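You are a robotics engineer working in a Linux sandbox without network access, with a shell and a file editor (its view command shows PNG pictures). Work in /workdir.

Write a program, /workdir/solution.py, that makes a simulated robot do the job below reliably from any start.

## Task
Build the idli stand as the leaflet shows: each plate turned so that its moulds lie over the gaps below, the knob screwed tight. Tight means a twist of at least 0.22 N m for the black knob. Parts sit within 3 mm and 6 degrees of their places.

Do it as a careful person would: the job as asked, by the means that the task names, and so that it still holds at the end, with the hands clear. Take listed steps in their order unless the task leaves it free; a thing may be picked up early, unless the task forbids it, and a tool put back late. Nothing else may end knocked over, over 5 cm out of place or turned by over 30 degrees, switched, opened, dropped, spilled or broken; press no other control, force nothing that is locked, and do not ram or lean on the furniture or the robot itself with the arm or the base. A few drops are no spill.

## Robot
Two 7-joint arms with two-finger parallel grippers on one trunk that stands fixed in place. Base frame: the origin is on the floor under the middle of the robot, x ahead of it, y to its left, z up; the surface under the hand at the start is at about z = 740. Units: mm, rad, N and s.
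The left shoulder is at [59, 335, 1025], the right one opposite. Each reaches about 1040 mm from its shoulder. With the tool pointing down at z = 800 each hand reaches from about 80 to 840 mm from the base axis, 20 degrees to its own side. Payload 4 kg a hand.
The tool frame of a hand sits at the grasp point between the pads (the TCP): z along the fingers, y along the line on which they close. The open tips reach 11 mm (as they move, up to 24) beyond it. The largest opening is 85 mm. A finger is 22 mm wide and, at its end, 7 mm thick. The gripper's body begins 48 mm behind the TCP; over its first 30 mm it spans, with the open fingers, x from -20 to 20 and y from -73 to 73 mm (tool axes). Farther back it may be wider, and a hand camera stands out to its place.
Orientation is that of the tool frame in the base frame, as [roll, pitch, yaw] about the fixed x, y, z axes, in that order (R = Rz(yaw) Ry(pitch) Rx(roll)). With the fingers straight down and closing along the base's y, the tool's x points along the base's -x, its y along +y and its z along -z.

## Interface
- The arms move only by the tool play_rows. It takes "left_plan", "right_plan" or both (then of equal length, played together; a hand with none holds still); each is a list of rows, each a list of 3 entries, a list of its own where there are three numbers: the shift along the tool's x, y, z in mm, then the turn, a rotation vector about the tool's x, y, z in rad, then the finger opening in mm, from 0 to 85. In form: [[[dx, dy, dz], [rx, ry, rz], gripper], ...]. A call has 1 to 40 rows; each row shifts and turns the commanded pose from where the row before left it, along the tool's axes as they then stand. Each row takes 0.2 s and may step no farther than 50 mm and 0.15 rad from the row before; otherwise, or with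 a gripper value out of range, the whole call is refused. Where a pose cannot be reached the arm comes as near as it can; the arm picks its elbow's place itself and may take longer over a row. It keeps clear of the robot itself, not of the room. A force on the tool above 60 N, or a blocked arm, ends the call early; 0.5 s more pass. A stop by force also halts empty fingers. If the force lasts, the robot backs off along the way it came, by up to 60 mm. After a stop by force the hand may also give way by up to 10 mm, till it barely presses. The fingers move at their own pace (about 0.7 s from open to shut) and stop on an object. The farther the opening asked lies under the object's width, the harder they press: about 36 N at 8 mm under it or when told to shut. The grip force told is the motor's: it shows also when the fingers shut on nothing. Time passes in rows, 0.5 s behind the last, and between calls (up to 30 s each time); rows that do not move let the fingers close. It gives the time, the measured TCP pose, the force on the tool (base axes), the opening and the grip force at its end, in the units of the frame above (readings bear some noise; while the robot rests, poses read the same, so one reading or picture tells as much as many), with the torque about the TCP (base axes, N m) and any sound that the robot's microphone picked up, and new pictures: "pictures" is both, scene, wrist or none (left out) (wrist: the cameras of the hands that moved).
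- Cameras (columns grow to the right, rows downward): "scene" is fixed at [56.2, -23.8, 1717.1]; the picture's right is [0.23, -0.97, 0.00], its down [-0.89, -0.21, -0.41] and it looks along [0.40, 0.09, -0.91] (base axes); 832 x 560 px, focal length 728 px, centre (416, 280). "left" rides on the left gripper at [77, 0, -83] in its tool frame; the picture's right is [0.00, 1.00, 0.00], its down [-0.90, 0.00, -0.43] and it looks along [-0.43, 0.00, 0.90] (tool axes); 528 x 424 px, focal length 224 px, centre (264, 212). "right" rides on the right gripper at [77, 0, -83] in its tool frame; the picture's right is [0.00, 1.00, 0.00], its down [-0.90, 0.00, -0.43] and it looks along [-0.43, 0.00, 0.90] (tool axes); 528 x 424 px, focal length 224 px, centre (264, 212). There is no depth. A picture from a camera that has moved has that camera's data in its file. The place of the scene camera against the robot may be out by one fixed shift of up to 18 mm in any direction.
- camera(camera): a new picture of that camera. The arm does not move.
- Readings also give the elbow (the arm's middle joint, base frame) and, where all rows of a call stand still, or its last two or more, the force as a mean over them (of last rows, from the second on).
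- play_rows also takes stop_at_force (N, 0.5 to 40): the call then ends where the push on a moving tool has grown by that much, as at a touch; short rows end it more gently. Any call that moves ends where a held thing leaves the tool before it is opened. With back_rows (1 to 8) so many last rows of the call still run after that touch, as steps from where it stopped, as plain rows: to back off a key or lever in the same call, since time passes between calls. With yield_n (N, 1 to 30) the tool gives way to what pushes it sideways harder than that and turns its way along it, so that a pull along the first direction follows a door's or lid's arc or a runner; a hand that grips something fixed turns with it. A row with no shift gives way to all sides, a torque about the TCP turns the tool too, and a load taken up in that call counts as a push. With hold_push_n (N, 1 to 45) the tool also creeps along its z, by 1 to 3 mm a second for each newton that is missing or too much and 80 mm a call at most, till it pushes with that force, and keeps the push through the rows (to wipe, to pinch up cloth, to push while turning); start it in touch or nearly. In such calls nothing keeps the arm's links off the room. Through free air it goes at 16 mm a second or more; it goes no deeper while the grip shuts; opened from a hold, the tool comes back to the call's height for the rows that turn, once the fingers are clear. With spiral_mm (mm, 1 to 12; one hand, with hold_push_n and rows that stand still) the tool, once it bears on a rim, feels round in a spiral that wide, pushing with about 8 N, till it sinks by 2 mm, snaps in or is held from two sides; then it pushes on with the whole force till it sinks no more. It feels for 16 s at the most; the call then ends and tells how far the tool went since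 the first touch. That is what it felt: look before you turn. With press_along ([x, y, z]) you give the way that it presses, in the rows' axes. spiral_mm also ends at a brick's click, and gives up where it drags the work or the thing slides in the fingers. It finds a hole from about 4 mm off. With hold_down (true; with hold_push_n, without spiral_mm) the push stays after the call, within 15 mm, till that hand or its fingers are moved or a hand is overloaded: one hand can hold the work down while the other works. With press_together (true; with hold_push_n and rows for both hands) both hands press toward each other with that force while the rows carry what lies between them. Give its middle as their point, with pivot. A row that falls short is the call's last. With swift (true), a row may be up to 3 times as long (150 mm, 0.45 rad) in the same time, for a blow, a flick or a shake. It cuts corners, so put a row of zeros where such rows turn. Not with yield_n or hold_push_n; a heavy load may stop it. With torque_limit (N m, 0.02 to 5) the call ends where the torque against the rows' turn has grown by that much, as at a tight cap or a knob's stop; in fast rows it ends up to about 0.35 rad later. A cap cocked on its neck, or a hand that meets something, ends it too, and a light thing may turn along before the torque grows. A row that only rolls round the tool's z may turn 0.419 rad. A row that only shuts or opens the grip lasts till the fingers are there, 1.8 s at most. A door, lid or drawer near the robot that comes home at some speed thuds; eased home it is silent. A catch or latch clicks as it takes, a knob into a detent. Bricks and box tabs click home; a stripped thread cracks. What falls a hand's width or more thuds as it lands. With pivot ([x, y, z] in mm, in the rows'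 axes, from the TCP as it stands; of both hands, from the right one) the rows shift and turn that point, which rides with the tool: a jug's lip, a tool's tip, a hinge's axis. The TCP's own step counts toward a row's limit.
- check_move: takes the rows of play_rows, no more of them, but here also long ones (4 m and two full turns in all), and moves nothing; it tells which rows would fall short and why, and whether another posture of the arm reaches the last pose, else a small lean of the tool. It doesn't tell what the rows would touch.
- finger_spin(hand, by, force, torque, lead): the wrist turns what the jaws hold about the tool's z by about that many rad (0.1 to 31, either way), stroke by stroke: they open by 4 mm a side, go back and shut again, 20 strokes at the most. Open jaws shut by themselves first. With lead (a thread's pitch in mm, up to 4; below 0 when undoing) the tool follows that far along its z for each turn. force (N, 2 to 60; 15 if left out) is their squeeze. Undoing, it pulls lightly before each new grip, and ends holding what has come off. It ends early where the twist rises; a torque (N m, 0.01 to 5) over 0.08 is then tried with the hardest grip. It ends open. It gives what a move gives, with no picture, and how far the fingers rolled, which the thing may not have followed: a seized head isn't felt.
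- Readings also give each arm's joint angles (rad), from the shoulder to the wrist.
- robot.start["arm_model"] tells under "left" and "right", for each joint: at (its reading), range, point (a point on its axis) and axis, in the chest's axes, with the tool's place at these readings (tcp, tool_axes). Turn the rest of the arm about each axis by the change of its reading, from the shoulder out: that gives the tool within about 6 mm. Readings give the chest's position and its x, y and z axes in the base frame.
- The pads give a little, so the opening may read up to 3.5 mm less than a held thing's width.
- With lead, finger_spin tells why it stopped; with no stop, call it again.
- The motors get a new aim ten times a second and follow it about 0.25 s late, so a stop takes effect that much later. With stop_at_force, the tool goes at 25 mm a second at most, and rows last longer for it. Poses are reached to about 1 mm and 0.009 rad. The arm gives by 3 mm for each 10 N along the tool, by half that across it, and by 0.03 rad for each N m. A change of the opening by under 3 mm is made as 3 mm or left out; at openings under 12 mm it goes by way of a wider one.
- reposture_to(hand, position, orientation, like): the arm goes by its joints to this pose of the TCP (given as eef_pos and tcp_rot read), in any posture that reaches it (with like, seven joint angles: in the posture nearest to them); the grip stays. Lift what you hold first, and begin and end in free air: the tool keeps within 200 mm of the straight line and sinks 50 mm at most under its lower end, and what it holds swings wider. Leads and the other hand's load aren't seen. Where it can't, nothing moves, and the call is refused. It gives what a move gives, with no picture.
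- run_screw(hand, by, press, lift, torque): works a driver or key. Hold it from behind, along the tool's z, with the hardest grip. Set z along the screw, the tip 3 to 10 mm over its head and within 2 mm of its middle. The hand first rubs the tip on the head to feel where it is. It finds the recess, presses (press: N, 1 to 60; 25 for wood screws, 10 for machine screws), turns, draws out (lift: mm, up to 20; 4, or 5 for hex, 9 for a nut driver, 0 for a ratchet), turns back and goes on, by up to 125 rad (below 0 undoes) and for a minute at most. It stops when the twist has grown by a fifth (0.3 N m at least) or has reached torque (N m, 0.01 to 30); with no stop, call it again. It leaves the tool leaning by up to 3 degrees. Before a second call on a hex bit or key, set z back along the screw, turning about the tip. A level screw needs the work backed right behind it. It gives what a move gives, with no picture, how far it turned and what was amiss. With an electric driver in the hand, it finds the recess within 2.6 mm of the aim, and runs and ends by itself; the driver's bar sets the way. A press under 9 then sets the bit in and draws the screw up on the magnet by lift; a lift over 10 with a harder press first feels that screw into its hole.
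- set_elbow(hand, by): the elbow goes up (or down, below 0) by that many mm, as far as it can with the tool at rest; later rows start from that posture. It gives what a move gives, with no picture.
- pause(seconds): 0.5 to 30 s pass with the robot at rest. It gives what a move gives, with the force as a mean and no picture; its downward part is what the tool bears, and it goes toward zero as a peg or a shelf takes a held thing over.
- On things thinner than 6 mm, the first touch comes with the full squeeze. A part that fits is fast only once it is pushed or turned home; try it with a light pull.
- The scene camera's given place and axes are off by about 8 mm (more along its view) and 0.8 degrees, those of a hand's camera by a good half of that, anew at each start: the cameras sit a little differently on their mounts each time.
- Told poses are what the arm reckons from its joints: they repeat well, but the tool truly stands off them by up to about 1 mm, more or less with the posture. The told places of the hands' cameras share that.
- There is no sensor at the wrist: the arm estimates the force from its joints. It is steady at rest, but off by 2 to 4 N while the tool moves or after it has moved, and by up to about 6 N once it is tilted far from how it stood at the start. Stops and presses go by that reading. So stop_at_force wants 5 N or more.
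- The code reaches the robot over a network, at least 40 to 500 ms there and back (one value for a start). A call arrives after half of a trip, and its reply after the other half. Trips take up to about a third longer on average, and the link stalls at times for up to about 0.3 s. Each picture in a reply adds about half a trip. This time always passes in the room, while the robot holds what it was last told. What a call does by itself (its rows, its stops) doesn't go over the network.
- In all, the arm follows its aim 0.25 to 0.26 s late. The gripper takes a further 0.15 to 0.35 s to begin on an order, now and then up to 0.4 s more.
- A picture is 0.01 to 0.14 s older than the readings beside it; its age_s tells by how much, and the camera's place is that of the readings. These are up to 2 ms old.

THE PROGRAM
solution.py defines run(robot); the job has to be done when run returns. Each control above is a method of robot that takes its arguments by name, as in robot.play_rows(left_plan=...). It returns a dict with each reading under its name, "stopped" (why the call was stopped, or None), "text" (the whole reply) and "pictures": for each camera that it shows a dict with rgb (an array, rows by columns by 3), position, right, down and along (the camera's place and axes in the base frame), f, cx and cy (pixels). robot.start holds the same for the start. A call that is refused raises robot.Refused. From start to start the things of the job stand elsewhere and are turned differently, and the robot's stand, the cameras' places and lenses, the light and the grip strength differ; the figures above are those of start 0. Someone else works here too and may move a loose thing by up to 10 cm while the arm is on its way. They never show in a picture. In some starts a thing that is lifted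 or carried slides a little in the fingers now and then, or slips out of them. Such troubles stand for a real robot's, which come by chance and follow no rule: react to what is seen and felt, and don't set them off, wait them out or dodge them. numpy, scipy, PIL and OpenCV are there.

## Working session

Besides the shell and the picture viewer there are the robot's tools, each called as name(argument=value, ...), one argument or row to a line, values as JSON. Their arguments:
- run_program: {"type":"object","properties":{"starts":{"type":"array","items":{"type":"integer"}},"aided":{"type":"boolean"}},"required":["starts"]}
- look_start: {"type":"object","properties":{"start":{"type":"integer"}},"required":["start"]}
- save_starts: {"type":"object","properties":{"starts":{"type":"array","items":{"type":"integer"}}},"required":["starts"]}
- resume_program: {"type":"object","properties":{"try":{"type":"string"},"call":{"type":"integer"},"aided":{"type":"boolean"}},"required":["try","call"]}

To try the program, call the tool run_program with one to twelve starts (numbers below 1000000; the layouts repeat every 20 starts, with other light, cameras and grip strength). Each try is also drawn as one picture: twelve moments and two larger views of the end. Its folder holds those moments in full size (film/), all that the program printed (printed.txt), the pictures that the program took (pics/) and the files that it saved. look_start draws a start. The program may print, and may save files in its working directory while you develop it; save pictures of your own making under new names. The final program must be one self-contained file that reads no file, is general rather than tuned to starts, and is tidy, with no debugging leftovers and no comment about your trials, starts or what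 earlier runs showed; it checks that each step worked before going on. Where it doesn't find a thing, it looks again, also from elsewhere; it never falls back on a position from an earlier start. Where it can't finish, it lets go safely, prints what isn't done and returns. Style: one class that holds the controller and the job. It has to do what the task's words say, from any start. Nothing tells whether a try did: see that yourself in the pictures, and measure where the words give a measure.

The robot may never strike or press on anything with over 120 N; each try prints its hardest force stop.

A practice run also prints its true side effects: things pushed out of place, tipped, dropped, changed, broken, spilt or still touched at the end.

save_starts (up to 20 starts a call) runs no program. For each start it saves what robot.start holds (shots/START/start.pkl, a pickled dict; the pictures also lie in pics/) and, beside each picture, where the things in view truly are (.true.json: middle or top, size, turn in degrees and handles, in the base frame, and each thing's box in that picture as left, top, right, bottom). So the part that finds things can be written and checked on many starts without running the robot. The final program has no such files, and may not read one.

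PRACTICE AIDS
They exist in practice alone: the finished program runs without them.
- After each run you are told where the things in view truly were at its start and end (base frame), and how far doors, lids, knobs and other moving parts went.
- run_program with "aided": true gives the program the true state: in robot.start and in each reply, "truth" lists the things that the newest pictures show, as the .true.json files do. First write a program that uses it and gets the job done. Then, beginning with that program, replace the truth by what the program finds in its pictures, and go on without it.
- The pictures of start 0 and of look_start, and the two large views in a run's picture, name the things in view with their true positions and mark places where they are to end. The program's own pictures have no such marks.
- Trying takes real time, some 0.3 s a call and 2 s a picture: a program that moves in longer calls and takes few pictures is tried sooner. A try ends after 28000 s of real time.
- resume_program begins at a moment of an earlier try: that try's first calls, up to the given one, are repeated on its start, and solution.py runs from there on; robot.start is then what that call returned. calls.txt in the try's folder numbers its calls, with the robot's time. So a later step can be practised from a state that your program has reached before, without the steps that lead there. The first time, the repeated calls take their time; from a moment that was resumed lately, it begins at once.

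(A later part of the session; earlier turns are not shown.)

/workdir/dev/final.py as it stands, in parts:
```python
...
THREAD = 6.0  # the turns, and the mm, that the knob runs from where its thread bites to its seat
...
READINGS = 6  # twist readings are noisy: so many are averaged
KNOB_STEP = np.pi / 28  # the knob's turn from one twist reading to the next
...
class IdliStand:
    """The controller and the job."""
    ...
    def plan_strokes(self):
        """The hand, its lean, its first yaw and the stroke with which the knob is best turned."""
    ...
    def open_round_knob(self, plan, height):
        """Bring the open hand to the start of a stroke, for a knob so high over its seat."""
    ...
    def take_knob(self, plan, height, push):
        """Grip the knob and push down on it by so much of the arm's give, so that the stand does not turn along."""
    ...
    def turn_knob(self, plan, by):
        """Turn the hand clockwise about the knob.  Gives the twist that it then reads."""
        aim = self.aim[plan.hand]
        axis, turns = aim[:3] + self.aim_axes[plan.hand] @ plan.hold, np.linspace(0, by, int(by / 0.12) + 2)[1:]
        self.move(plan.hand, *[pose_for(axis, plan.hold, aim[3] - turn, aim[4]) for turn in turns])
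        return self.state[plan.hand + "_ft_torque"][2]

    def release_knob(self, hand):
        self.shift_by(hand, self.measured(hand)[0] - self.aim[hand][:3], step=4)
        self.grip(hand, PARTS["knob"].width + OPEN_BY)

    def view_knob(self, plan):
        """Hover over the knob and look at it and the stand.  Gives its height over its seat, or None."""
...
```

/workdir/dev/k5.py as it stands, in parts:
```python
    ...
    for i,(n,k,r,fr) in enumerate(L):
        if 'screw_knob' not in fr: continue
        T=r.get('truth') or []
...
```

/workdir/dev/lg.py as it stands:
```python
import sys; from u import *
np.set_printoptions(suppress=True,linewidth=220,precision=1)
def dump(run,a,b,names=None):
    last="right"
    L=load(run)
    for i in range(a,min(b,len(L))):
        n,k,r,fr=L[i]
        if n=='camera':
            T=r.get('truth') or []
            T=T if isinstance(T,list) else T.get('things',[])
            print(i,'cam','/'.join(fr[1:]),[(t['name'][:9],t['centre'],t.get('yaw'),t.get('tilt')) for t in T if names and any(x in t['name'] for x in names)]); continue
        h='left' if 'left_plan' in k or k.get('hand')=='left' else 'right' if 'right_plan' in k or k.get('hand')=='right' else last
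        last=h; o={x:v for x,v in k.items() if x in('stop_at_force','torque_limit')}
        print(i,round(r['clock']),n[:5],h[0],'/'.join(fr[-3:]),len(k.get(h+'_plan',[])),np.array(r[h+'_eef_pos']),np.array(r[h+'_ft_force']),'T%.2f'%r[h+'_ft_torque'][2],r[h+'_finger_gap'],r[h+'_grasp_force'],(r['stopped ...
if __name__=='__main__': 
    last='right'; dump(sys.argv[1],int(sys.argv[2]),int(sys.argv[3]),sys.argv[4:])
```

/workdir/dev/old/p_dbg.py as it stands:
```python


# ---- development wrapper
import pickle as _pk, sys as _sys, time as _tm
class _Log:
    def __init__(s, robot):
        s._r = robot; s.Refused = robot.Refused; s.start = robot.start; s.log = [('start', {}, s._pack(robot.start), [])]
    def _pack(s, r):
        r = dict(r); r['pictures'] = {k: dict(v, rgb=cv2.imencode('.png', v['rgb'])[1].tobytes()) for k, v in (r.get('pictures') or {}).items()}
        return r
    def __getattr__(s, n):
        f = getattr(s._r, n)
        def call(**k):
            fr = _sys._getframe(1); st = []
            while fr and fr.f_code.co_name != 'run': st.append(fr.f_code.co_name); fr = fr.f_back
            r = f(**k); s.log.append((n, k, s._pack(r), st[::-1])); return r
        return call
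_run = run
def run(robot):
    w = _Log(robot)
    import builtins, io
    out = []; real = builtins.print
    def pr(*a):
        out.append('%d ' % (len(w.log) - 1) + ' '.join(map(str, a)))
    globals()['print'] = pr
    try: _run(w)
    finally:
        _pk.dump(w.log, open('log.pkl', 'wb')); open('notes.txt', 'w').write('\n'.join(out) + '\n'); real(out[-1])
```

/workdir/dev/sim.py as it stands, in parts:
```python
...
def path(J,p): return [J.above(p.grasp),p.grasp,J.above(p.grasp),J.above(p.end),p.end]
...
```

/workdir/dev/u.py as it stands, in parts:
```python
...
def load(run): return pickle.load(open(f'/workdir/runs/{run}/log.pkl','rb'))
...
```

```bash
cd /workdir/dev; cat > x_tw.py <<'E'

def _screw(self):
    plan = self.plan_strokes()
    self.view_knob(plan)
    for turns in np.arange(0, THREAD - 1, plan.stroke / (2 * np.pi)):
        self.take_knob(plan, THREAD - turns, 3)
        self.turn_knob(plan, plan.stroke)
        self.release_knob(plan.hand)
    return self.tighten_knob(plan)
def tighten_knob(self, plan):
    steps, most = round(plan.stroke / KNOB_STEP), 0.0
    self.open_round_knob(plan, 0)
    zero = np.mean([self.turn_knob(plan, KNOB_STEP) for _ in range(steps)])
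    for k in range(4):
        self.take_knob(plan, 0, 19)
        twists = []
        while len(twists) < steps and most < 0.6:
            twists.append(self.turn_knob(plan, KNOB_STEP) - zero)
            most = max(most, sum(twists[-READINGS:]) / READINGS)
        self.release_knob(plan.hand)
        if most >= 0.6: break
    return most
IdliStand.screw_knob = _screw
IdliStand.tighten_knob = tighten_knob
E
cat final.py p_dbg.py x_tw.py > ../solution.py
```

```text
(no output)
```

run_program(
  starts=[19,39,8,1,7,3],
  aided=true,
)

```text
start 19: the program ran to its end; ended at 1033 s after 718 calls; force stops 0; side effects: none; picture: runs/023_start19/film.png
truly, at the start (base frame, mm): idli stand foot middle [455.0, 0.0, 823.0], turned 90.0 degrees; spacer sleeve middle [585.0, -4.0, 751.0], turned -62.0 degrees; idli plate middle [329.0, 270.0, 752.0], turned -172.0 degrees; spacer sleeve middle [353.0, -50.0, 751.0], turned 172.0 degrees; idli plate middle [334.0, -198.0, 752.0], turned 158.0 degrees; spacer sleeve middle [322.0, 103.0, 751.0], turned 13.0 degrees; idli plate middle [522.0, 212.0, 752.0], turned 91.0 degrees; spacer sleeve middle [574.0, 98.0, 751.0], turned -27.0 degrees; idli plate middle [550.0, -200.0, 752.0], turned 176.0 degrees; red washer middle [265.0, -48.0, 742.0], turned -109.0 degrees; black knob middle [354.0, 31.0, 755.0], turned 87.0 degrees; spice tin lid middle [465.0, 490.0, 756.0], turned 90.0 degrees; fennel cup middle [290.0, 490.0, 761.0], turned 170.0 degrees; leaflet middle [789.0, -52.0, 873.0], turned -99.0 degrees; chilli chutney middle [480.0, -431.0, 757.0], turned -65.0 degrees; samosa middle [400.0, -430.0, 757.0], turned 21.0 degrees
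truly, at the end (base frame, mm): idli stand foot middle [455.0, -4.0, 823.0], turned 87.0 degrees; idli plate middle [455.0, -5.0, 876.0], turned 95.0 degrees; idli plate middle [455.0, -5.0, 842.0], turned 140.0 degrees; idli plate middle [455.0, -5.0, 774.0], turned 51.0 degrees; idli plate middle [455.0, -5.0, 808.0], turned -174.0 degrees; red washer middle [455.0, -5.0, 891.0], turned -154.0 degrees; black knob middle [455.0, -4.0, 909.0], turned 3.0 degrees; samosa middle [391.0, -510.0, 757.0], turned -166.0 degrees; fennel cup middle [290.0, 490.0, 761.0], turned 170.0 degrees; samosa middle [400.0, -430.0, 757.0], turned 21.0 degrees; samosa middle [306.0, -510.0, 757.0], turned -180.0 degrees; samosa middle [316.0, -430.0, 757.0], turned 7.0 degrees; steel tray middle [395.0, -470.0, 745.0], turned 90.0 degrees; mint chutney middle [480.0, -509.0, 757.0], turned -90.0 degrees; turmeric cup middle [298.0, 582.0, 761.0], turned 130.0 degrees; chilli chutney middle [480.0, -431.0, 757.0], turned -65.0 degrees
715 The idli stand is built and its knob is tight, at about 0.60 N m.

start 39: the program ran to its end; ended at 1165 s after 762 calls; force stops 0; side effects: none; picture: runs/023_start39/film.png
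truly, at the start (base frame, mm): idli stand foot middle [455.0, 0.0, 823.0], turned 90.0 degrees; spacer sleeve middle [585.0, -4.0, 751.0], turned -62.0 degrees; idli plate middle [329.0, 270.0, 752.0], turned -172.0 degrees; spacer sleeve middle [353.0, -50.0, 751.0], turned 172.0 degrees; idli plate middle [334.0, -198.0, 752.0], turned 158.0 degrees; spacer sleeve middle [322.0, 103.0, 751.0], turned 13.0 degrees; idli plate middle [522.0, 212.0, 752.0], turned 91.0 degrees; spacer sleeve middle [574.0, 98.0, 751.0], turned -27.0 degrees; idli plate middle [550.0, -200.0, 752.0], turned 176.0 degrees; red washer middle [265.0, -48.0, 742.0], turned -109.0 degrees; black knob middle [354.0, 31.0, 755.0], turned 87.0 degrees; leaflet middle [789.0, -52.0, 873.0], turned -99.0 degrees; chilli chutney middle [480.0, -431.0, 757.0], turned -65.0 degrees; samosa middle [400.0, -430.0, 757.0], turned 21.0 degrees; spice tin lid middle [465.0, 490.0, 756.0], turned 90.0 degrees; steel tray middle [395.0, -470.0, 745.0], turned 90.0 degrees
truly, at the end (base frame, mm): idli plate middle [457.0, 1.0, 876.0], turned -51.0 degrees; idli plate middle [457.0, 1.0, 808.0], turned 41.0 degrees; idli plate middle [457.0, 1.0, 842.0], turned -95.0 degrees; idli plate middle [457.0, 1.0, 774.0], turned -3.0 degrees; red washer middle [457.0, 1.0, 891.0], turned 59.0 degrees; black knob middle [458.0, 1.0, 909.0], turned -152.0 degrees; samosa middle [391.0, -510.0, 757.0], turned -166.0 degrees; fennel cup middle [290.0, 490.0, 761.0], turned 170.0 degrees; samosa middle [306.0, -510.0, 757.0], turned -180.0 degrees; samosa middle [400.0, -430.0, 757.0], turned 21.0 degrees; samosa middle [316.0, -430.0, 757.0], turned 7.0 degrees; steel tray middle [395.0, -470.0, 745.0],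 turned 90.0 degrees; mint chutney middle [480.0, -509.0, 757.0], turned -90.0 degrees; turmeric cup middle [298.0, 582.0, 761.0], turned 130.0 degrees; chilli chutney middle [480.0, -431.0, 757.0], turned -65.0 degrees; spice tin lid middle [465.0, 490.0, 756.0], turned 90.0 degrees
759 The idli stand is built and its knob is tight, at about 0.49 N m.

start 8: the program ran to its end; ended at 1027 s after 721 calls; force stops 0; side effects: none; picture: runs/023_start8/film.png
truly, at the start (base frame, mm): idli stand foot middle [583.0, 14.0, 823.0], turned 87.0 degrees; spacer sleeve middle [397.0, -60.0, 751.0], turned 85.0 degrees; idli plate middle [438.0, 208.0, 752.0], turned 106.0 degrees; spacer sleeve middle [399.0, -20.0, 751.0], turned 60.0 degrees; idli plate middle [407.0, -256.0, 752.0], turned 6.0 degrees; spacer sleeve middle [439.0, -104.0, 751.0], turned -112.0 degrees; idli plate middle [646.0, 223.0, 752.0], turned 83.0 degrees; spacer sleeve middle [684.0, 21.0, 751.0], turned 3.0 degrees; idli plate middle [634.0, -259.0, 752.0], turned -22.0 degrees; red washer middle [612.0, -84.0, 742.0], turned -179.0 degrees; black knob middle [466.0, -45.0, 755.0], turned 156.0 degrees; samosa middle [500.0, -430.0, 757.0], turned 21.0 degrees; samosa middle [416.0, -430.0, 757.0], turned 7.0 degrees; chilli chutney middle [580.0, -431.0, 757.0], turned -65.0 degrees; steel tray middle [495.0, -470.0, 745.0], turned 90.0 degrees; samosa middle [491.0, -510.0, 757.0], turned -166.0 degrees
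truly, at the end (base frame, mm): idli stand foot middle [586.0, 17.0, 823.0], turned 159.0 degrees; idli plate middle [587.0, 16.0, 808.0], turned 147.0 degrees; idli plate middle [587.0, 17.0, 876.0], turned 56.0 degrees; idli plate middle [587.0, 17.0, 842.0], turned -168.0 degrees; idli plate middle [586.0, 17.0, 774.0], turned 103.0 degrees; red washer middle [587.0, 17.0, 891.0], turned -121.0 degrees; black knob middle [586.0, 17.0, 909.0], turned 165.0 degrees; samosa middle [406.0, -510.0, 757.0], turned -180.0 degrees; samosa middle [416.0, -430.0, 757.0], turned 7.0 degrees; samosa middle [491.0, -510.0, 757.0], turned -166.0 degrees; samosa middle [500.0, -430.0, 757.0], turned 21.0 degrees; steel tray middle [495.0, -470.0, 745.0], turned 90.0 degrees; spice tin lid middle [565.0, 490.0, 756.0], turned 90.0 degrees; mint chutney middle [580.0, -509.0, 757.0], turned -90.0 degrees; chilli chutney middle [580.0, -431.0, 757.0], turned -65.0 degrees
718 The idli stand is built and its knob is tight, at about 0.54 N m.

start 1: the program ran to its end; ended at 1456 s after 666 calls; force stops 0; side effects: none; picture: runs/023_start1/film.png
truly, at the start (base frame, mm): idli stand foot middle [416.0, -2.0, 823.0], turned -83.0 degrees; spacer sleeve middle [306.0, 53.0, 751.0], turned 18.0 degrees; idli plate middle [327.0, 192.0, 752.0], turned 108.0 degrees; spacer sleeve middle [537.0, 85.0, 751.0], turned 164.0 degrees; idli plate middle [344.0, -240.0, 752.0], turned 162.0 degrees; spacer sleeve middle [624.0, 28.0, 751.0], turned 119.0 degrees; idli plate middle [556.0, 209.0, 752.0], turned 82.0 degrees; spacer sleeve middle [297.0, -56.0, 751.0], turned -173.0 degrees; idli plate middle [541.0, -217.0, 752.0], turned 123.0 degrees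; red washer middle [557.0, -32.0, 742.0], turned 106.0 degrees; black knob middle [258.0, 21.0, 755.0], turned -99.0 degrees; chilli chutney middle [480.0, -431.0, 757.0], turned -65.0 degrees; leaflet middle [786.0, 25.0, 873.0], turned -94.0 degrees; samosa middle [400.0, -430.0, 757.0], turned 21.0 degrees; steel tray middle [395.0, -470.0, 745.0], turned 90.0 degrees; samosa middle [316.0, -430.0, 757.0], turned 7.0 degrees
truly, at the end (base frame, mm): idli stand foot middle [416.0, 0.0, 823.0], turned -83.0 degrees; idli plate middle [416.0, 0.0, 808.0], turned 13.0 degrees; spacer sleeve middle [593.0, 45.0, 751.0], turned 166.0 degrees; idli plate middle [344.0, -240.0, 752.0], turned 162.0 degrees; idli plate middle [415.0, 0.0, 774.0], turned 57.0 degrees; idli plate middle [416.0, 0.0, 842.0], turned 147.0 degrees; red washer middle [593.0, -91.0, 742.0], turned 113.0 degrees; black knob middle [258.0, 21.0, 755.0], turned -99.0 degrees; samosa middle [391.0, -510.0, 757.0], turned -166.0 degrees; fennel cup middle [290.0, 490.0, 761.0], turned 170.0 degrees; samosa middle [306.0, -510.0, 757.0], turned -180.0 degrees; samosa middle [400.0, -430.0, 757.0], turned 21.0 degrees; samosa middle [316.0, -430.0, 757.0], turned 7.0 degrees; steel tray middle [395.0, -470.0, 745.0], turned 90.0 degrees; turmeric cup middle [298.0, 582.0, 761.0], turned 130.0 degrees; mint chutney middle [480.0, -509.0, 757.0], turned -90.0 degrees
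664 Not finished: the plate did not go onto the rod.  Still to do: plate, sleeve, plate, washer, knob, tighten the knob.

start 7: the program ran to its end; ended at 1026 s after 749 calls; force stops 0; side effects: none; picture: runs/023_start7/film.png
truly, at the start (base frame, mm): idli stand foot middle [455.0, 15.0, 823.0], turned 86.0 degrees; spacer sleeve middle [586.0, 70.0, 751.0], turned 68.0 degrees; idli plate middle [359.0, 259.0, 752.0], turned 97.0 degrees; spacer sleeve middle [353.0, -3.0, 751.0], turned -156.0 degrees; idli plate middle [353.0, -219.0, 752.0], turned 161.0 degrees; spacer sleeve middle [223.0, -81.0, 751.0], turned 95.0 degrees; idli plate middle [555.0, 205.0, 752.0], turned 2.0 degrees; spacer sleeve middle [325.0, 107.0, 751.0], turned -30.0 degrees; idli plate middle [530.0, -205.0, 752.0], turned 128.0 degrees; red washer middle [610.0, -46.0, 742.0], turned 103.0 degrees; black knob middle [292.0, -24.0, 755.0], turned -58.0 degrees; chilli chutney middle [480.0, -431.0, 757.0], turned -65.0 degrees; samosa middle [400.0, -430.0, 757.0], turned 21.0 degrees; steel tray middle [395.0, -470.0, 745.0], turned 90.0 degrees; samosa middle [316.0, -430.0, 757.0], turned 7.0 degrees; mint chutney middle [480.0, -509.0, 757.0], turned -90.0 degrees
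truly, at the end (base frame, mm): idli stand foot middle [457.0, 19.0, 823.0], turned -124.0 degrees; idli plate middle [458.0, 19.0, 774.0], turned 160.0 degrees; idli plate middle [458.0, 19.0, 876.0], turned -68.0 degrees; idli plate middle [458.0, 19.0, 808.0], turned 114.0 degrees; idli plate middle [458.0, 19.0, 842.0], turned -112.0 degrees; red washer middle [457.0, 19.0, 891.0], turned -124.0 degrees; black knob middle [457.0, 19.0, 909.0], turned 78.0 degrees; samosa middle [391.0, -510.0, 757.0], turned -166.0 degrees; fennel cup middle [290.0, 490.0, 761.0], turned 170.0 degrees; samosa middle [400.0, -430.0, 757.0], turned 21.0 degrees; samosa middle [306.0, -510.0, 757.0], turned -180.0 degrees; samosa middle [316.0, -430.0, 757.0], turned 7.0 degrees; steel tray middle [395.0, -470.0, 745.0], turned 90.0 degrees; mint chutney middle [480.0, -509.0, 757.0], turned -90.0 degrees; turmeric cup middle [298.0, 582.0, 761.0], turned 130.0 degrees; chilli chutney middle [480.0, -431.0, 757.0], turned -65.0 degrees
746 The idli stand is built and its knob is tight, at about 0.29 N m.

start 3: the program ran to its end; ended at 1040 s after 763 calls; force stops 0; side effects: none; picture: runs/023_start3/film.png
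truly, at the start (base frame, mm): idli stand foot middle [475.0, 96.0, 823.0], turned 90.0 degrees; spacer sleeve middle [365.0, 41.0, 751.0], turned 158.0 degrees; idli plate middle [383.0, 326.0, 752.0], turned 108.0 degrees; spacer sleeve middle [282.0, 106.0, 751.0], turned -98.0 degrees; idli plate middle [355.0, -138.0, 752.0], turned -3.0 degrees; spacer sleeve middle [594.0, 94.0, 751.0], turned 60.0 degrees; idli plate middle [599.0, 277.0, 752.0], turned 96.0 degrees; spacer sleeve middle [291.0, 49.0, 751.0], turned -140.0 degrees; idli plate middle [581.0, -145.0, 752.0], turned 120.0 degrees; red washer middle [359.0, 94.0, 742.0], turned -2.0 degrees; black knob middle [349.0, -11.0, 755.0], turned 14.0 degrees; spice tin lid middle [515.0, 590.0, 756.0], turned 90.0 degrees; samosa middle [450.0, -330.0, 757.0], turned 21.0 degrees; samosa middle [365.0, -331.0, 757.0], turned 7.0 degrees; chilli chutney middle [530.0, -331.0, 757.0], turned -65.0 degrees; steel tray middle [445.0, -370.0, 745.0], turned 90.0 degrees
truly, at the end (base frame, mm): idli stand foot middle [475.0, 98.0, 823.0], turned -120.0 degrees; idli plate middle [475.0, 97.0, 876.0], turned -168.0 degrees; idli plate middle [475.0, 97.0, 842.0], turned 148.0 degrees; idli plate middle [475.0, 98.0, 774.0], turned -120.0 degrees; idli plate middle [475.0, 97.0, 808.0], turned -76.0 degrees; samosa middle [355.0, -410.0, 757.0], turned -180.0 degrees; fennel cup middle [340.0, 590.0, 761.0], turned 170.0 degrees; samosa middle [441.0, -410.0, 757.0], turned -166.0 degrees; samosa middle [365.0, -331.0, 757.0], turned 7.0 degrees; steel tray middle [445.0, -370.0, 745.0], turned 90.0 degrees; samosa middle [450.0, -330.0, 757.0], turned 21.0 degrees; mint chutney middle [530.0, -409.0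, 757.0], turned -90.0 degrees; turmeric cup middle [348.0, 682.0, 761.0], turned 130.0 degrees; spice tin lid middle [515.0, 590.0, 756.0], turned 90.0 degrees; chilli chutney middle [530.0, -331.0, 757.0], turned -65.0 degrees
760 The idli stand is built and its knob is tight, at about 0.36 N m.
```

```bash
cd /workdir/dev; grep -v turn_knob ../runs/023_start1/notes.txt | cut -c1-260
```

```text
32 read_table False True [412.0, -2.0] {'plate': [[332.0, 195.0], [561.0, 212.0], [536.0, -216.0], [340.0, -238.0]], 'knob': [[264.0, 26.0]], 'washer': [[553.0, -31.0]], 'sleeve': [[294.0, -54.0], [312.0, 57.0], [542.0, 89.0], [629.0, 33.0]]}
53 calibrate right 741.1 [2.42213, 4.44929, 5.36751, -0.00188, -0.00712, 0.00015]
75 calibrate left 740.9 [-2.53585, -2.51709, -4.66105, -0.00055, -0.00131, 0.00557]
90 read_table False True [417.0, -3.0] {'plate': [[329.0, 192.0], [557.0, 210.0], [541.0, -216.0], [345.0, -238.0]], 'knob': [[259.0, 23.0]], 'washer': [[559.0, -32.0]], 'sleeve': [[300.0, -55.0], [537.0, 86.0], [307.0, 55.0], [624.0, 29.0]]}
103 pick True sleeve right [300.0, -55.0] 0.61 [-1.34, 0.61] -0.6 25.7 [298.217, -55.839, 740.063, 0.714, 0.0, 0.0]
106 check_hold True sleeve [0.0, 0.0, 0.0] [0.0, -0.0]
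109 check_hold True sleeve [0.0, -0.0, 0.0] [0.004, 0.001]
116 thread True sleeve -1.1 pecks 0
133 pick True washer right [559.0, -32.0] 0.0 [-0.04, 0.0] -0.0 30.0 [558.19, -29.835, 739.64, 0.176, 0.0, 0.0]
139 put_down True [595.0, -90.0, 741.0]
155 pick True sleeve left [307.0, 55.0] 0.0 [0.56, 0.0] 0.6 26.2 [308.423, 53.085, 739.915, -0.865, 0.0, 0.0]
161 put_down True [280.0, -120.0, 741.0]
179 pick True plate left [557.0, 210.0] 0.61 [1.04, 0.61] 0.6 30.0 [557.332, 209.134, 740.897, -0.139, 0.003, -0.001]
182 check_hold True plate [-0.0, -0.0, 0.1] [0.007, 0.003]
185 check_hold True plate [0.3, 0.3, -0.3] [0.004, 0.003]
190 thread True plate -0.6 pecks 0
194 settle_plate 0.0
208 pick True sleeve left [624.0, 29.0] 0.61 [0.82, 0.61] 0.6 20.2 [625.932, 28.787, 740.045, 0.654, 0.0, 0.0]
211 check_hold True sleeve [0.0, -0.0, 0.0] [-0.001, 0.0]
214 check_hold True sleeve [0.0, 0.0, 0.0] [0.002, 0.001]
219 thread True sleeve -0.4 pecks 0
238 pick True plate left [329.0, 192.0] 0.5 [2.27, 0.5] 0.62 23.1 [328.505, 192.256, 740.634, 0.301, 0.001, -0.002]
241 check_hold True plate [0.1, -0.2, 0.0] [0.0, -0.003]
244 check_hold True plate [0.4, 0.1, -6.4] [-0.009, 0.016]
249 thread True plate -0.6 pecks 0
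253 settle_plate 0.9
267 pick True sleeve left [280.0, -120.0] 0.5 [-0.22, 0.5] 0.6 23.6 [280.118, -120.147, 740.087, -0.324, 0.0, 0.0]
270 check_hold True sleeve [0.0, 0.0, 0.0] [-0.0, -0.0]
273 check_hold True sleeve [0.0, -0.0, 0.0] [0.005, -0.003]
278 thread True sleeve -0.8 pecks 0
298 pick True plate right [541.0, -216.0] 0.0 [-2.18, 0.0] -1.72 30.0 [541.323, -216.692, 740.575, 0.573, 0.001, 0.002]
301 check_hold True plate [-0.1, 0.1, -0.3] [0.007, 0.001]
304 check_hold True plate [0.2, -0.1, 0.2] [0.002, 0.002]
346 thread False plate 37.8 pecks 10
348 put_down False [541.0, -217.0, 741.0]
362 read_table False False [417.0, 1.0] {'plate': [[345.0, -238.0]], 'knob': [[259.0, 23.0]], 'washer': [[595.0, -91.0]], 'sleeve': [[538.0, 86.0]]}
382 read_table True False [417.0, 1.0] {'plate': [[345.0, -238.0]], 'knob': [[259.0, 23.0]], 'washer': [[594.0, -90.0]], 'sleeve': [[538.0, 86.0]]}
401 read_table False False [417.0, 1.0] {'plate': [[345.0, -238.0]], 'knob': [[259.0, 23.0]], 'washer': [[595.0, -91.0]], 'sleeve': [[538.0, 86.0]]}
421 read_table True False [417.0, 1.0] {'plate': [[345.0, -238.0]], 'knob': [[259.0, 22.0]], 'washer': [[594.0, -90.0]], 'sleeve': [[539.0, 86.0]]}
438 read_table False False [417.0, 1.0] {'plate': [[345.0, -238.0]], 'knob': [[259.0, 23.0]], 'washer': [[595.0, -91.0]], 'sleeve': [[538.0, 86.0]]}
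458 read_table True False [419.0, 3.0] {'plate': [[345.0, -238.0]], 'knob': [[259.0, 23.0]], 'washer': [[595.0, -91.0]], 'sleeve': [[538.0, 86.0]]}
473 pick True sleeve left [538.0, 86.0] 0.0 [0.56, 0.0] 0.6 30.0 [538.944, 84.504, 739.647, -0.519, 0.0, 0.0]
479 put_down True [595.0, 45.0, 741.0]
496 read_table False False [419.0, 3.0] {'plate': [[345.0, -238.0]], 'knob': [[259.0, 23.0]], 'washer': [[595.0, -91.0]], 'sleeve': [[594.0, 47.0]]}
516 read_table True False [418.0, 13.0] {'plate': [[345.0, -238.0]], 'knob': [[258.0, 23.0]], 'washer': [[595.0, -91.0]], 'sleeve': [[595.0, 46.0]]}
533 read_table False False [418.0, 13.0] {'plate': [[345.0, -238.0]], 'knob': [[259.0, 23.0]], 'washer': [[595.0, -91.0]], 'sleeve': [[594.0, 46.0]]}
553 read_table True False [421.0, 2.0] {'plate': [[345.0, -238.0]], 'knob': [[259.0, 22.0]], 'washer': [[595.0, -91.0]], 'sleeve': [[594.0, 46.0]]}
570 read_table False False [421.0, 2.0] {'plate': [[345.0, -238.0]], 'knob': [[259.0, 23.0]], 'washer': [[595.0, -91.0]], 'sleeve': [[594.0, 46.0]]}
590 read_table True False [423.0, 3.0] {'plate': [[345.0, -238.0]], 'knob': [[259.0, 23.0]], 'washer': [[595.0, -91.0]], 'sleeve': [[594.0, 46.0]]}
607 read_table False False [423.0, 3.0] {'plate': [[345.0, -238.0]], 'knob': [[259.0, 23.0]], 'washer': [[595.0, -91.0]], 'sleeve': [[594.0, 46.0]]}
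627 read_table True False [418.0, 5.0] {'plate': [[345.0, -238.0]], 'knob': [[260.0, 23.0]], 'washer': [[594.0, -90.0]], 'sleeve': [[594.0, 46.0]]}
644 read_table False False [418.0, 5.0] {'plate': [[345.0, -238.0]], 'knob': [[259.0, 23.0]], 'washer': [[595.0, -91.0]], 'sleeve': [[594.0, 46.0]]}
664 read_table True False [418.0, 3.0] {'plate': [[345.0, -238.0]], 'knob': [[259.0, 23.0]], 'washer': [[594.0, -90.0]], 'sleeve': [[595.0, 45.0]]}
664 Not finished: the plate did not go onto the rod.  Still to do: plate, sleeve, plate, washer, knob, tighten the knob.
```

```bash
cd /workdir/dev; python k5.py 023_start{19,39,8,7,3} 2>&1 | grep -v Fxy
```

```text
numpy/_core/fromnumeric.py:3860: RuntimeWarning: Mean of empty slice.
  return _methods._mean(a, axis=axis, dtype=dtype,
numpy/_core/_methods.py:144: RuntimeWarning: invalid value encountered in scalar divide
  ret = ret.dtype.type(ret / rcount)
Traceback (most recent call last):
  File "/workdir/dev/k5.py", line 23, in <module>
    print(run,'grip %.0f'%R[:,4].mean(),'end %.0f'%(tot-2160),'zero %.2f sd %.2f'%(z,np.std(zero)),'z0',first)
                          ~^^^^^
IndexError: too many indices for array: array is 1-dimensional, but 2 were indexed
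```

```bash
cd /workdir/dev; python lg.py 023_start1 298 350 plate 2>&1 | cut -c1-330
```

```text
298 cam add/put_on/pick/look [('idli plat', [417.0, 0.0, 808.0], 13.0, 0), ('idli plat', [344.0, -240.0, 752.0], 162.0, 0), ('idli plat', [417.0, 1.0, 774.0], 57.0, 0), ('idli plat', [541.0, -217.0, 753.0], 123.0, 0)]
299 534 play_ r rise/shift_by/move 8 [ 540.1 -216.8  972.9] [-0.7 -1.6 -2.7] T-0.11 20.5 31.0 
300 535 pause r put_on/line_up/look 0 [ 540.4 -216.6  973.1] [-0.8 -1.5 -2.4] T-0.05 20.5 32.1 
301 cam add/put_on/line_up/look [('idli plat', [417.0, 0.0, 808.0], 13.0, 0), ('idli plat', [344.0, -240.0, 752.0], 162.0, 0), ('idli plat', [417.0, 1.0, 774.0], 57.0, 0), ('idli plat', [540.0, -217.0, 946.0], 123.0, 0)]
302 538 play_ r line_up/travel/move 8 [416.7   1.5 963.1] [ 0.3 -1.  -1.9] T0.09 20.5 32.2 
303 539 pause r put_on/line_up/look 0 [416.9   1.  963.2] [ 0.3 -1.2 -2.1] T0.08 20.5 31.3 
304 cam add/put_on/line_up/look [('idli plat', [417.0, 0.0, 808.0], 13.0, 0), ('idli plat', [344.0, -240.0, 752.0], 162.0, 0), ('idli plat', [417.0, 1.0, 774.0], 57.0, 0), ('idli plat', [417.0, 1.0, 936.0], 149.0, 0)]
305 541 play_ r put_on/line_up/move 1 [415.9   0.8 947.3] [ 0.6 -0.8 -1.3] T-0.01 20.5 31.9 
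306 542 play_ r bring/shift_by/move 2 [417.4   2.  937.9] [-0.4 -0.6 -1.3] T0.16 20.5 31.9 
307 544 play_ r bring/shift_by/move 1 [416.6   1.5 939.1] [-0.5 -0.8 -1.2] T0.02 20.5 32.1 
308 547 play_ r lower/shift_by/move 13 [416.7   1.2 913.7] [-0.1 -1.1 -2.4] T0.19 20.5 32.5 
309 550 play_ r lower/shift_by/move 8 [416.7   1.6 875.7] [ 0.4 -1.9 -2.3] T0.16 20.5 31.6 
310 552 play_ r lower/shift_by/move 18 [417.2   1.5 873.9] [ 0.7 -1.7 -1. ] T0.16 20.5 32.2 stopped in row 7 (right hand): the force on the to
311 554 play_ r thread/shift_by/move 9 [417.3   2.2 939. ] [ 0.9 -1.5 -3.3] T-0.06 20.5 32.3 
312 556 play_ r bring/shift_by/move 1 [415.6   1.4 938.2] [ 0.7 -1.1 -2.6] T0.04 20.5 31.4 
313 559 play_ r lower/shift_by/move 12 [415.6   1.2 914.1] [ 1.3 -1.4 -1.9] T0.05 20.5 31.4 
314 561 play_ r lower/shift_by/move 8 [415.5   1.3 874.6] [-0.2 -1.5 -1.3] T0.13 20.5 31.2 
315 563 play_ r lower/shift_by/move 17 [416.1   1.6 873.9] [-0.5 -1.1 -0.1] T0.00 20.5 32.2 stopped in row 6 (right hand): the force on the to
316 566 play_ r thread/shift_by/move 9 [415.    1.6 939. ] [ 0.2 -1.8 -2.3] T0.05 20.5 31.9 
317 567 play_ r bring/shift_by/move 1 [417.4   0.  938.1] [ 0.1 -1.1 -1.8] T0.13 20.5 32.1 
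318 570 play_ r lower/shift_by/move 12 [416.8   0.3 914.4] [-1.5 -0.6 -1.3] T0.22 20.5 31.8 
319 573 play_ r lower/shift_by/move 8 [416.8   0.6 875.3] [-0.6 -1.5 -1.9] T0.18 20.5 31.6 
320 575 play_ r lower/shift_by/move 18 [417.1   0.5 873.7] [-0.4 -1.3 -0.5] T0.14 20.5 31.7 stopped in row 6 (right hand): the force on the to
321 577 play_ r thread/shift_by/move 9 [416.8   0.4 938.9] [-0.1 -0.9 -2.2] T0.01 20.5 31.9 
322 578 play_ r bring/shift_by/move 1 [417.9   2.4 937.9] [-0.2 -1.4 -1.8] T0.01 20.5 31.4 
323 580 play_ r bring/shift_by/move 1 [417.9   2.4 939.2] [-0.4 -1.2 -1.6] T0.02 20.5 31.3 
324 583 play_ r lower/shift_by/move 13 [417.3   2.  922.4] [-0.1 -1.7 -1.6] T0.10 20.5 31.4 stopped in row 12 (right hand): the force on the t
325 584 play_ r thread/shift_by/move 3 [417.7   2.1 940. ] [-1.2 -1.5 -1.5] T-0.01 20.5 32.4 
326 585 play_ r bring/shift_by/move 1 [415.    0.8 937.9] [-0.8 -1.8 -2. ] T0.00 20.5 31.4 
327 586 play_ r bring/shift_by/move 1 [414.2   1.6 938.4] [-0.3 -1.7 -2.1] T0.03 20.5 31.9 
328 588 play_ r bring/shift_by/move 1 [414.9   0.7 938. ] [-0.5 -1.5 -2.6] T0.12 20.5 31.0 
329 591 play_ r lower/shift_by/move 12 [415.5   0.6 916.1] [-0.9 -0.9 -1.3] T0.12 20.5 31.5 
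330 594 play_ r lower/shift_by/move 9 [415.5   0.7 873.9] [ 0.8 -2.2 -1.7] T0.18 20.5 31.5 
331 595 play_ r lower/shift_by/move 16 [415.6   1.  873.8] [ 0.3 -2.7 -0.7] T0.08 20.5 31.8 stopped in row 5 (right hand): the force on the to
332 598 play_ r thread/shift_by/move 9 [416.    1.5 938.9] [ 0.7 -1.5 -2.6] T0.21 20.5 32.4 
333 599 play_ r bring/shift_by/move 1 [417.8   0.2 938.2] [-0.3 -0.9 -2.4] T-0.18 20.5 32.3 
334 602 play_ r lower/shift_by/move 12 [418.    0.5 922.9] [ 0.1 -2.4 -0.1] T-0.04 20.5 31.9 stopped in row 11 (right hand): the force on the t
335 604 play_ r thread/shift_by/move 2 [418.    0.3 939.8] [-0.1 -1.1 -3.1] T0.00 20.5 32.1 
336 604 play_ r bring/shift_by/move 1 [415.6   2.6 937.7] [ 0.1 -1.3 -2.6] T0.05 20.5 31.7 
337 606 play_ r bring/shift_by/move 1 [416.7   3.1 938.6] [ 0.8 -1.4 -3.1] T0.01 20.5 32.3 
338 607 play_ r bring/shift_by/move 1 [416.    3.8 938.4] [ 0.4 -1.  -2.5] T-0.01 20.5 32.3 
339 608 play_ r lower/shift_by/move 12 [415.9   3.8 938.3] [ 0.2 -1.5 -1.4] T-0.02 20.5 31.6 stopped in row 3 (right hand): the force on the to
340 609 play_ r thread/shift_by/move 1 [415.9   3.8 938.3] [ 0.5 -1.5 -1.4] T-0.02 20.5 31.2 
341 610 play_ r bring/shift_by/move 1 [415.   -0.6 938.8] [-0.1 -1.8 -2.3] T0.10 20.5 32.0 
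342 614 play_ r lower/shift_by/move 13 [415.7  -0.3 914. ] [-0.1 -1.1 -1.5] T0.09 20.5 31.9 
343 615 play_ r lower/shift_by/move 8 [415.7  -0.4 907.9] [ 0.4 -1.2 -1.8] T-0.05 8.0 32.4 stopped in row 3 (right hand): the force on the to
344 617 play_ r lower/shift_by/move 7 [415.8  -0.4 907.9] [ 0.1 -1.9 -1.4] T0.19 8.0 31.6 stopped in row 2 (right hand): the force on the to
345 618 play_ r lower/shift_by/move 7 [415.7  -0.4 907.8] [-0.2 -1.3 -1.4] T0.19 8.0 32.0 stopped in row 2 (right hand): the force on the to
346 620 play_ r lower/shift_by/move 40 [415.8  -0.3 907.8] [ 0.4 -1.5 -1. ] T0.15 8.0 32.1 stopped in row 5 (right hand): the force on the to
347 622 play_ r put_down/let_go/grip 1 [415.8  -0.3 907.8] [ 0.  -1.5 -1.4] T0.13 38.4 0.1 
348 623 play_ r rise/shift_by/move 3 [415.4  -0.8 973.7] [-0.3 -0.7 -1.7] T-0.15 38.4 0.0 
349 627 play_ r overview/travel/move 15 [ 369.1 -170.7 1051.5] [ 0.6 -0.6 -1.4] T-0.09 85.1 0.0 
```

```bash
cd /workdir/dev; sed -i "s/if 'screw_knob' not in fr: continue/if 'screw_knob' not in fr and '_screw' not in fr: continue/" k5.py; python k5.py 023_start{19,39,8,7,3} 2>&1 | grep -v Fxy
```

```text
023_start19 grip 42 end 77 zero -0.12 sd 0.05 z0 915.0
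 ang [-357 -350 -344 -337 -331 -325 -318 -312 -305 -299 -293 -286 -279 -273 -267 -260 -254 -247 -241 -235 -228 -222 -216 -209 -203 -196 -190 -183 -177 -170 -164 -157 -151 -145 -138 -132 -125 -119 -112 -106 -100  -93  -87  -80  -74  -67  -61  -54  -48
  -42  -35  -29  -22  -16  -10   -3    3    9   15   22   28   34   40   47   53   59   64   70   76]
 tq  [ -5   5   2  -1  13   8   6   3   5   4  12   7  -2   3   4   4   0   3  13  19  21  14  11   1 -17  -9   4  10  10   8   4   0   3   9   2  -2   2  10  13  18   9   4   0  -1   2  -7  -7  -4   0   1  10  10  13  13  30  16  20  19  22  28  25  25
  47  50  52  51  70  67  70]
 P   [29 29 29 29 30 29 30 30 30 28 29 29 28 28 29 29 28 28 28 29 28 27 29 29 29 29 28 30 29 28 28 29 27 27 27 27 27 26 28 27 28 29 30 29 28 26 29 28 28 29 28 27 27 30 27 27 29 29 30 29 29 29 31 29 29 28 27 28 28]
 sy  [88. 88. 88. 88. 88. 88. 88. 88. 88. 88. 88. 88. 88. 88. 88. 88. 88. 88. 88. 88. 88. 88. 88. 88. 88. 88. 88. 88. 88. 88. 88. 88. 88. 88. 88. 88. 88. 88. 88. 88. 88. 88. 88. 88. 88. 88. 88. 88. 88. 88. 88. 88. 88. 88. 88. 88. 88. 88. 88. 88. 88. 88.
 88. 88. 88. 88. 87. 87. 87.]
023_start39 grip 20 end 53 zero 0.07 sd 0.07 z0 915.0
 ang [-360 -354 -347 -341 -335 -328 -321 -315 -309 -302 -296 -290 -283 -277 -271 -264 -258 -251 -245 -238 -232 -226 -219 -213 -207 -200 -194 -187 -181 -175 -168 -162 -156 -149 -143 -137 -131 -125 -118 -112 -105  -99  -93  -86  -80  -73  -67  -60  -54
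  -48  -42  -35  -29  -22  -16  -10   -4    3    9   14   20   24   30   32   33   35   39   42   43   43   44   44   44   44   45   45   45   46   45   45   46   46   46   47   47   47   48   48   48   49   48   49   50   50   50   51   50   50
   51   51   51   52   52   52   52   52   53   53   53   53   53   53]
 tq  [19  2 12 13 16 10 20  6  4  3  0  4 23  1  9  7  3 10  7 13 14  5  9 -5 -4 -9  2 13 14 16 14  9 11 14  5  8 14 16 13 10  5 10  7  4  8  7  6  5 -1 13 15  9 15  7 10  9 23 22 27 33 33 33 35 41 35 47 58 46 50 49 44 38 29 17 29 29 17 24  8 14 21 21 16
 42 27 29 32 27 39 44 32 32 33 29 25 31 15 19 17 25 29 13 24 21 20 17 29 18  9 24 30 15]
 P   [18 18 18 19 19 18 18 17 16 16 17 18 16 16 17 17 17 15 15 17 15 18 16 16 17 17 17 17 18 17 18 19 18 20 20 19 19 18 19 19 19 16 17 16 18 17 17 16 18 15 16 17 17 16 17 16 18 17 18 19 16 17 15 13 12 12  9  8  9  6  5  6  6  6  7  4  3  3  5  5  4  6  4
  7 14 13 13 10  9  8  7  7  7  6  4  5  6  4  5  6  4  4  3  5  2  5  2  3  3  3  3  4]
 sy  [ 84.  84.  84.  84.  84.  84.  84.  84.  84.  84.  84.  84.  84.  84.  84.  84.  84.  84.  84.  84.  84.  84.  84.  84.  84.  84.  84.  84.  84.  84.  84.  84.  84.  84.  84.  83.  83.  83.  83.  83.  83.  83.  83.  83.  83.  83.  83.  83.  83.
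  83.  83.  83.  83.  83.  83.  83.  83.  83.  83.  83.  83.  83.  83.  83.  83.  83.  83.  83.  83.  82.  78.  74.  69.  64.  60.  57.  53.  48.  43.  38.  34.  28.  23.  18.  18.  18.  18.  18.  18.  16.  11.   7.   6.   2.  -2.  -6. -12. -17.
 -22. -27. -32. -37. -43. -48. -53. -58. -62. -68. -73. -78. -84. -89.]
023_start8 grip 44 end 60 zero -0.06 sd 0.06 z0 915.0
 ang [-366 -360 -353 -347 -340 -334 -327 -321 -315 -309 -302 -296 -289 -283 -277 -270 -264 -257 -251 -244 -238 -231 -225 -218 -212 -206 -199 -193 -187 -180 -174 -167 -161 -155 -148 -142 -135 -129 -122 -116 -110 -103  -97  -90  -84  -77  -71  -65  -58
  -52  -45  -39  -32  -26  -20  -13   -7   -1    6   12   18   24   31   37   43   44   45   47   47   47   49   48   48   49   50   49   50   51   51   51   51   52   52   52   53   53   53   54   54   54   54   55   56   55   56   55   56   56
   56   57   57   58   58   58   58   59   59   59   59   60   60   60]
 tq  [ 3  8 -3  6 11  8  0  7  6  5  0  0  6  4  5  1  5  0  0  0  3 11  1  3  8  1  2  7  6 -1  8 -3 -6 17 -6  2  1 -1  4  8  5  9  8  4 -3  2  2  9 -1  3  5  2 12  7  8 11 11 18 23 34 27 46 50 44 56 44 34 51 64 46 46 61 53 38 48 48 48 35 41 46 55 59 47
 54 47 45 62 46 56 40 49 46 40 48 40 33 50 36 51 52 39 36 64 45 51 40 42 55 40 44 44 48]
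 P   [24 23 24 24 23 23 25 25 24 24 26 24 24 22 23 24 24 23 23 23 24 22 22 21 21 22 23 23 24 24 23 24 24 23 23 23 23 24 23 23 23 23 23 21 22 23 23 24 23 23 22 23 23 24 23 22 24 24 23 23 24 24 24 23 23 23 22 21 22 22 21 23 22 21 21 21 21 21 21 21 22 22 21
 22 21 23 24 22 23 21 22 21 23 23 22 20 20 20 21 21 21 20 20 20 21 22 21 22 21 21 21 22]
 sy  [  77.   77.   77.   77.   77.   77.   77.   77.   77.   77.   77.   77.   77.   77.   77.   77.   77.   77.   77.   77.   77.   77.   77.   77.   77.   77.   77.   77.   77.   77.   77.   77.   77.   77.   77.   77.   77.   77.   77.   77.   77.
   77.   77.   77.   77.   77.   77.   77.   77.   77.   77.   77.   77.   77.   77.   77.   77.   77.   77.   77.   77.   77.   77.   77.   77.   72.   66.   62.   56.   50.   45.   38.   32.   26.   21.   14.    9.    3.   -3.   -9.  -15.  -21.
  -27.  -33.  -38.  -44.  -50.  -56.  -62.  -68.  -74.  -79.  -85.  -92.  -97. -104. -110. -116. -122. -128. -134. -140. -146. -152. -158. -164. -170. -176.  178.  172.  166.  160.]
023_start7 grip 22 end 43 zero -0.13 sd 0.08 z0 915.0
 ang [-356 -349 -343 -337 -330 -324 -317 -311 -305 -298 -292 -286 -279 -273 -267 -260 -254 -247 -241 -234 -228 -222 -215 -209 -203 -196 -190 -183 -178 -171 -165 -159 -152 -146 -139 -133 -127 -120 -114 -107 -101  -95  -88  -82  -75  -69  -63  -56  -50
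  -43  -37  -30  -25  -19  -13   -6   -2    4   10   14   19   21   22   26   30   33   34   33   34   34   34   35   35   36   35   36   36   37   37   36   37   37   37   38   38   38   38   39   38   39   39   39   40   40   40   40   40   41
   40   41   41   41   41   41   42   42   42   42   42   43   43   43]
 tq  [ -2  -7 -10  17  13  11   7  -2   5   4  14   9   7  16 -10  -6 -18  -5   2   4   0  13  13  16   0  12 -13 -14  19   8   0   0   1   5  17  -2  -4  -2  -4   8   4 -22   1  -9   3   6   6   8  12  -5  -3   4  14  10  21  19  26  -1  26  19  21   6
  21  21  37  24  10  16  19  18   6  19  37  37  28  14  28  23  29  14  24  13   8  24  41  15  18  21  20  15   6  27   1  13  10   5  30  16  -7  31  23  12  17  10  18   6   9  22   0  10  13  20]
 P   [19 19 19 18 17 18 18 17 17 18 17 15 16 16 17 15 15 16 16 16 14 14 13 15 14 14 13 13 19 18 17 19 19 17 16 15 16 16 17 15 14 14 14 14 14 15 15 15 16 15 14 15 14 15 14 13 17 16 15 14 15 12 10 10  9  9  9  7  5  6  5  3  5  4  5  3  3  3  4  4  3  3  2
  2 13 11 11  9  7  7  6  6  6  6  6  5  6  4  5  6  5  6  6  4  6  5  5  5  3  5  4  4]
 sy  [  84.   84.   84.   84.   84.   84.   84.   84.   84.   84.   84.   84.   84.   84.   84.   84.   84.   84.   84.   84.   84.   84.   84.   84.   84.   84.   84.   84.   84.   84.   84.   84.   84.   84.   84.   84.   84.   84.   84.   84.   84.
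   84.   84.   84.   84.   84.   84.   84.   84.   84.   84.   84.   83.   83.   83.   83.   83.   83.   83.   83.   83.   83.   83.   83.   83.   83.   83.   82.   78.   74.   69.   65.   60.   56.   52.   48.   43.   39.   34.   28.   23.   18.
   12.    7.    7.    7.    6.    4.    3.    1.   -2.   -8.  -14.  -20.  -26.  -32.  -38.  -43.  -50.  -55.  -61.  -67.  -73.  -79.  -84.  -90.  -96. -102. -108. -113. -119. -124.]
023_start3 grip 22 end 35 zero -0.01 sd 0.06 z0 915.0
 ang [-361 -355 -349 -342 -336 -329 -323 -316 -310 -304 -297 -291 -284 -278 -271 -265 -259 -252 -246 -240 -233 -227 -220 -214 -207 -201 -195 -188 -182 -176 -169 -163 -157 -150 -144 -137 -132 -125 -119 -113 -106 -100  -94  -87  -81  -74  -68  -61  -55
  -48  -42  -36  -29  -23  -17  -10   -5    0    5   10   11   15   17   20   24   24   25   25   26   27   27   27   28   28   28   28   28   28   29   29   29   30   30   30   30   30   31   31   31   32   32   32   32   32   32   32   33   33
   33   34   34   34   34   35   34   35   35   35   35   35   35   35]
 tq  [  4  13   8  10   0   6   5  16  19  17  13  11   1  12  11  20   6  33  12  18  10   7  -4 -15  -2   3   0 -11  -1  -7  -9   7   0  -5  -5  -1  -1   2   5   5  -2   0   0   4  -3   5  -2   0   3   1   8   1   0   9  15   0  13  25  24  17  30  29
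  37  35  48  35  29  23  17  29  24  23  26  22  26  30  28  46  27  23  31  27  22  22  14  31  28  30  51  46  30  28  27  -1  12   0  21  30  30  17  18  31  20  11  13  23  15   4  18   7  -6  14]
 P   [23 22 21 22 22 21 21 22 23 22 20 19 20 20 19 17 20 20 19 21 16 18 20 20 18 19 17 17 22 21 23 23 21 21 22 20 20 23 22 20 18 19 18 18 19 19 18 21 18 19 19 17 20 17 18 17 22 23 21 19 16 18 16 13 12 15 10 12  9 12  9  8  6  7  7  8  8  7  6  6  8  4  5
  7 21 16 17 16 12 11 13 11  9  7 10 10  9  6  8 10  7  8  7  8  6  7  7  8  6  8  9  7]
 sy  [  83.   83.   83.   83.   83.   83.   83.   83.   83.   83.   83.   83.   83.   83.   83.   83.   83.   83.   83.   83.   83.   83.   83.   83.   83.   83.   83.   83.   83.   83.   83.   83.   83.   83.   83.   83.   82.   82.   82.   82.   82.
   82.   82.   82.   82.   82.   82.   82.   82.   82.   82.   82.   82.   82.   82.   82.   82.   82.   82.   82.   82.   82.   82.   82.   82.   81.   80.   77.   75.   72.   70.   66.   62.   57.   52.   47.   42.   37.   32.   27.   22.   18.
   13.    8.    8.    8.    8.    8.    8.    8.    4.   -1.   -6.  -12.  -18.  -24.  -30.  -35.  -41.  -47.  -53.  -59.  -65.  -71.  -78.  -83.  -89.  -95. -101. -108. -114. -120.]
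```

```bash
cd /workdir/dev; cat > so.py <<'E'
import sys,glob,os; from u import *
for d in sorted(glob.glob('/workdir/runs/0*')):
    run=os.path.basename(d)
    if len(sys.argv)>1 and not any(run.startswith(a) for a in sys.argv[1:]): continue
    try: L=load(run)
    except Exception: continue
    held={}; n_g=0
    for i,(n,k,r,fr) in enumerate(L):
        if 'clock' not in r or i==0: continue
        for h in ('left','right'):
            g=r.get(h+'_finger_gap'); p=k.get(h+'_plan')
            if p and p[-1][2]>1 and h in held: del held[h]
            elif p and p[-1][2]<1 and h not in held and g>12: held[h]=(g,r['clock'],np.array(r[h+'_eef_pos']),i); n_g+=1
            elif h in held and held[h][0] and (g<held[h][0]-4 or 'left the' in (r.get('text') or '')):
                g0,t0,p0,i0=held[h]; print(run,i,'grip#',n_g,'w %.0f'%g0,'dt %.0f'%(r['clock']-t0),'d',(np.array(r[h+'_eef_pos'])-p0).round(),'/'.join(fr[-4:]),'|',(r.get('stopped') or '')[:110]); held[h]=(0,0,0,0)
E
python so.py
```

```text
Traceback (most recent call last):
  File "/workdir/dev/so.py", line 8, in <module>
    for i,(n,k,r,fr) in enumerate(L):
          ^^^^^^^^^^
ValueError: not enough values to unpack (expected 4, got 2)
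```

```bash
cd /workdir/dev; sed -i 's/    held={}; n_g=0/    held={}; n_g=0\n    if len(L[0])!=4: continue/' so.py; python so.py; ls ../runs | wc -l
```

```text
011_start1 173 grip# 4 w 20 dt 6 d [ 59. 196. 189.] add/thread/travel/move | stopped in row 6 (right hand): the held thing left the tool; the commanded pose is now the measured one
012_start13 129 grip# 2 w 20 dt 3 d [-0. -0. 92.] thread/rise/shift_by/move | stopped in row 4 (left hand): the held thing left the tool; the commanded pose is now the measured one
012_start13 454 grip# 12 w 24 dt 3 d [ -1.  -1. 140.] thread/rise/shift_by/move | stopped in row 7 (right hand): the held thing left the tool; the commanded pose is now the measured one
015_start1 394 grip# 11 w 20 dt 4 d [-0.  0. 75.] lift/rise/shift_by/move | stopped in row 4 (left hand): the held thing left the tool; the commanded pose is now the measured one
015_start13 333 grip# 9 w 25 dt 4 d [ -0.  -0. 210.] lift/rise/shift_by/move | stopped in row 9 (right hand): the held thing left the tool; the commanded pose is now the measured one
022_start1 237 grip# 6 w 20 dt 4 d [ 0.  0. 91.] lift/rise/shift_by/move | stopped in row 4 (left hand): the held thing left the tool; the commanded pose is now the measured one
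023_start1 343 grip# 8 w 20 dt 86 d [-125.  216.  128.] thread/lower/shift_by/move | stopped in row 3 (right hand): the force on the tool changed by as much as was asked; the commanded pose now l
023_start3 106 grip# 1 w 18 dt 3 d [ -1.   0. 187.] lift/rise/shift_by/move | stopped in row 9 (left hand): the held thing left the tool; the commanded pose is now the measured one
023_start39 320 grip# 8 w 20 dt 3 d [-0.  0. 80.] lift/rise/shift_by/move | stopped in row 4 (left hand): the held thing left the tool; the commanded pose is now the measured one
62
```

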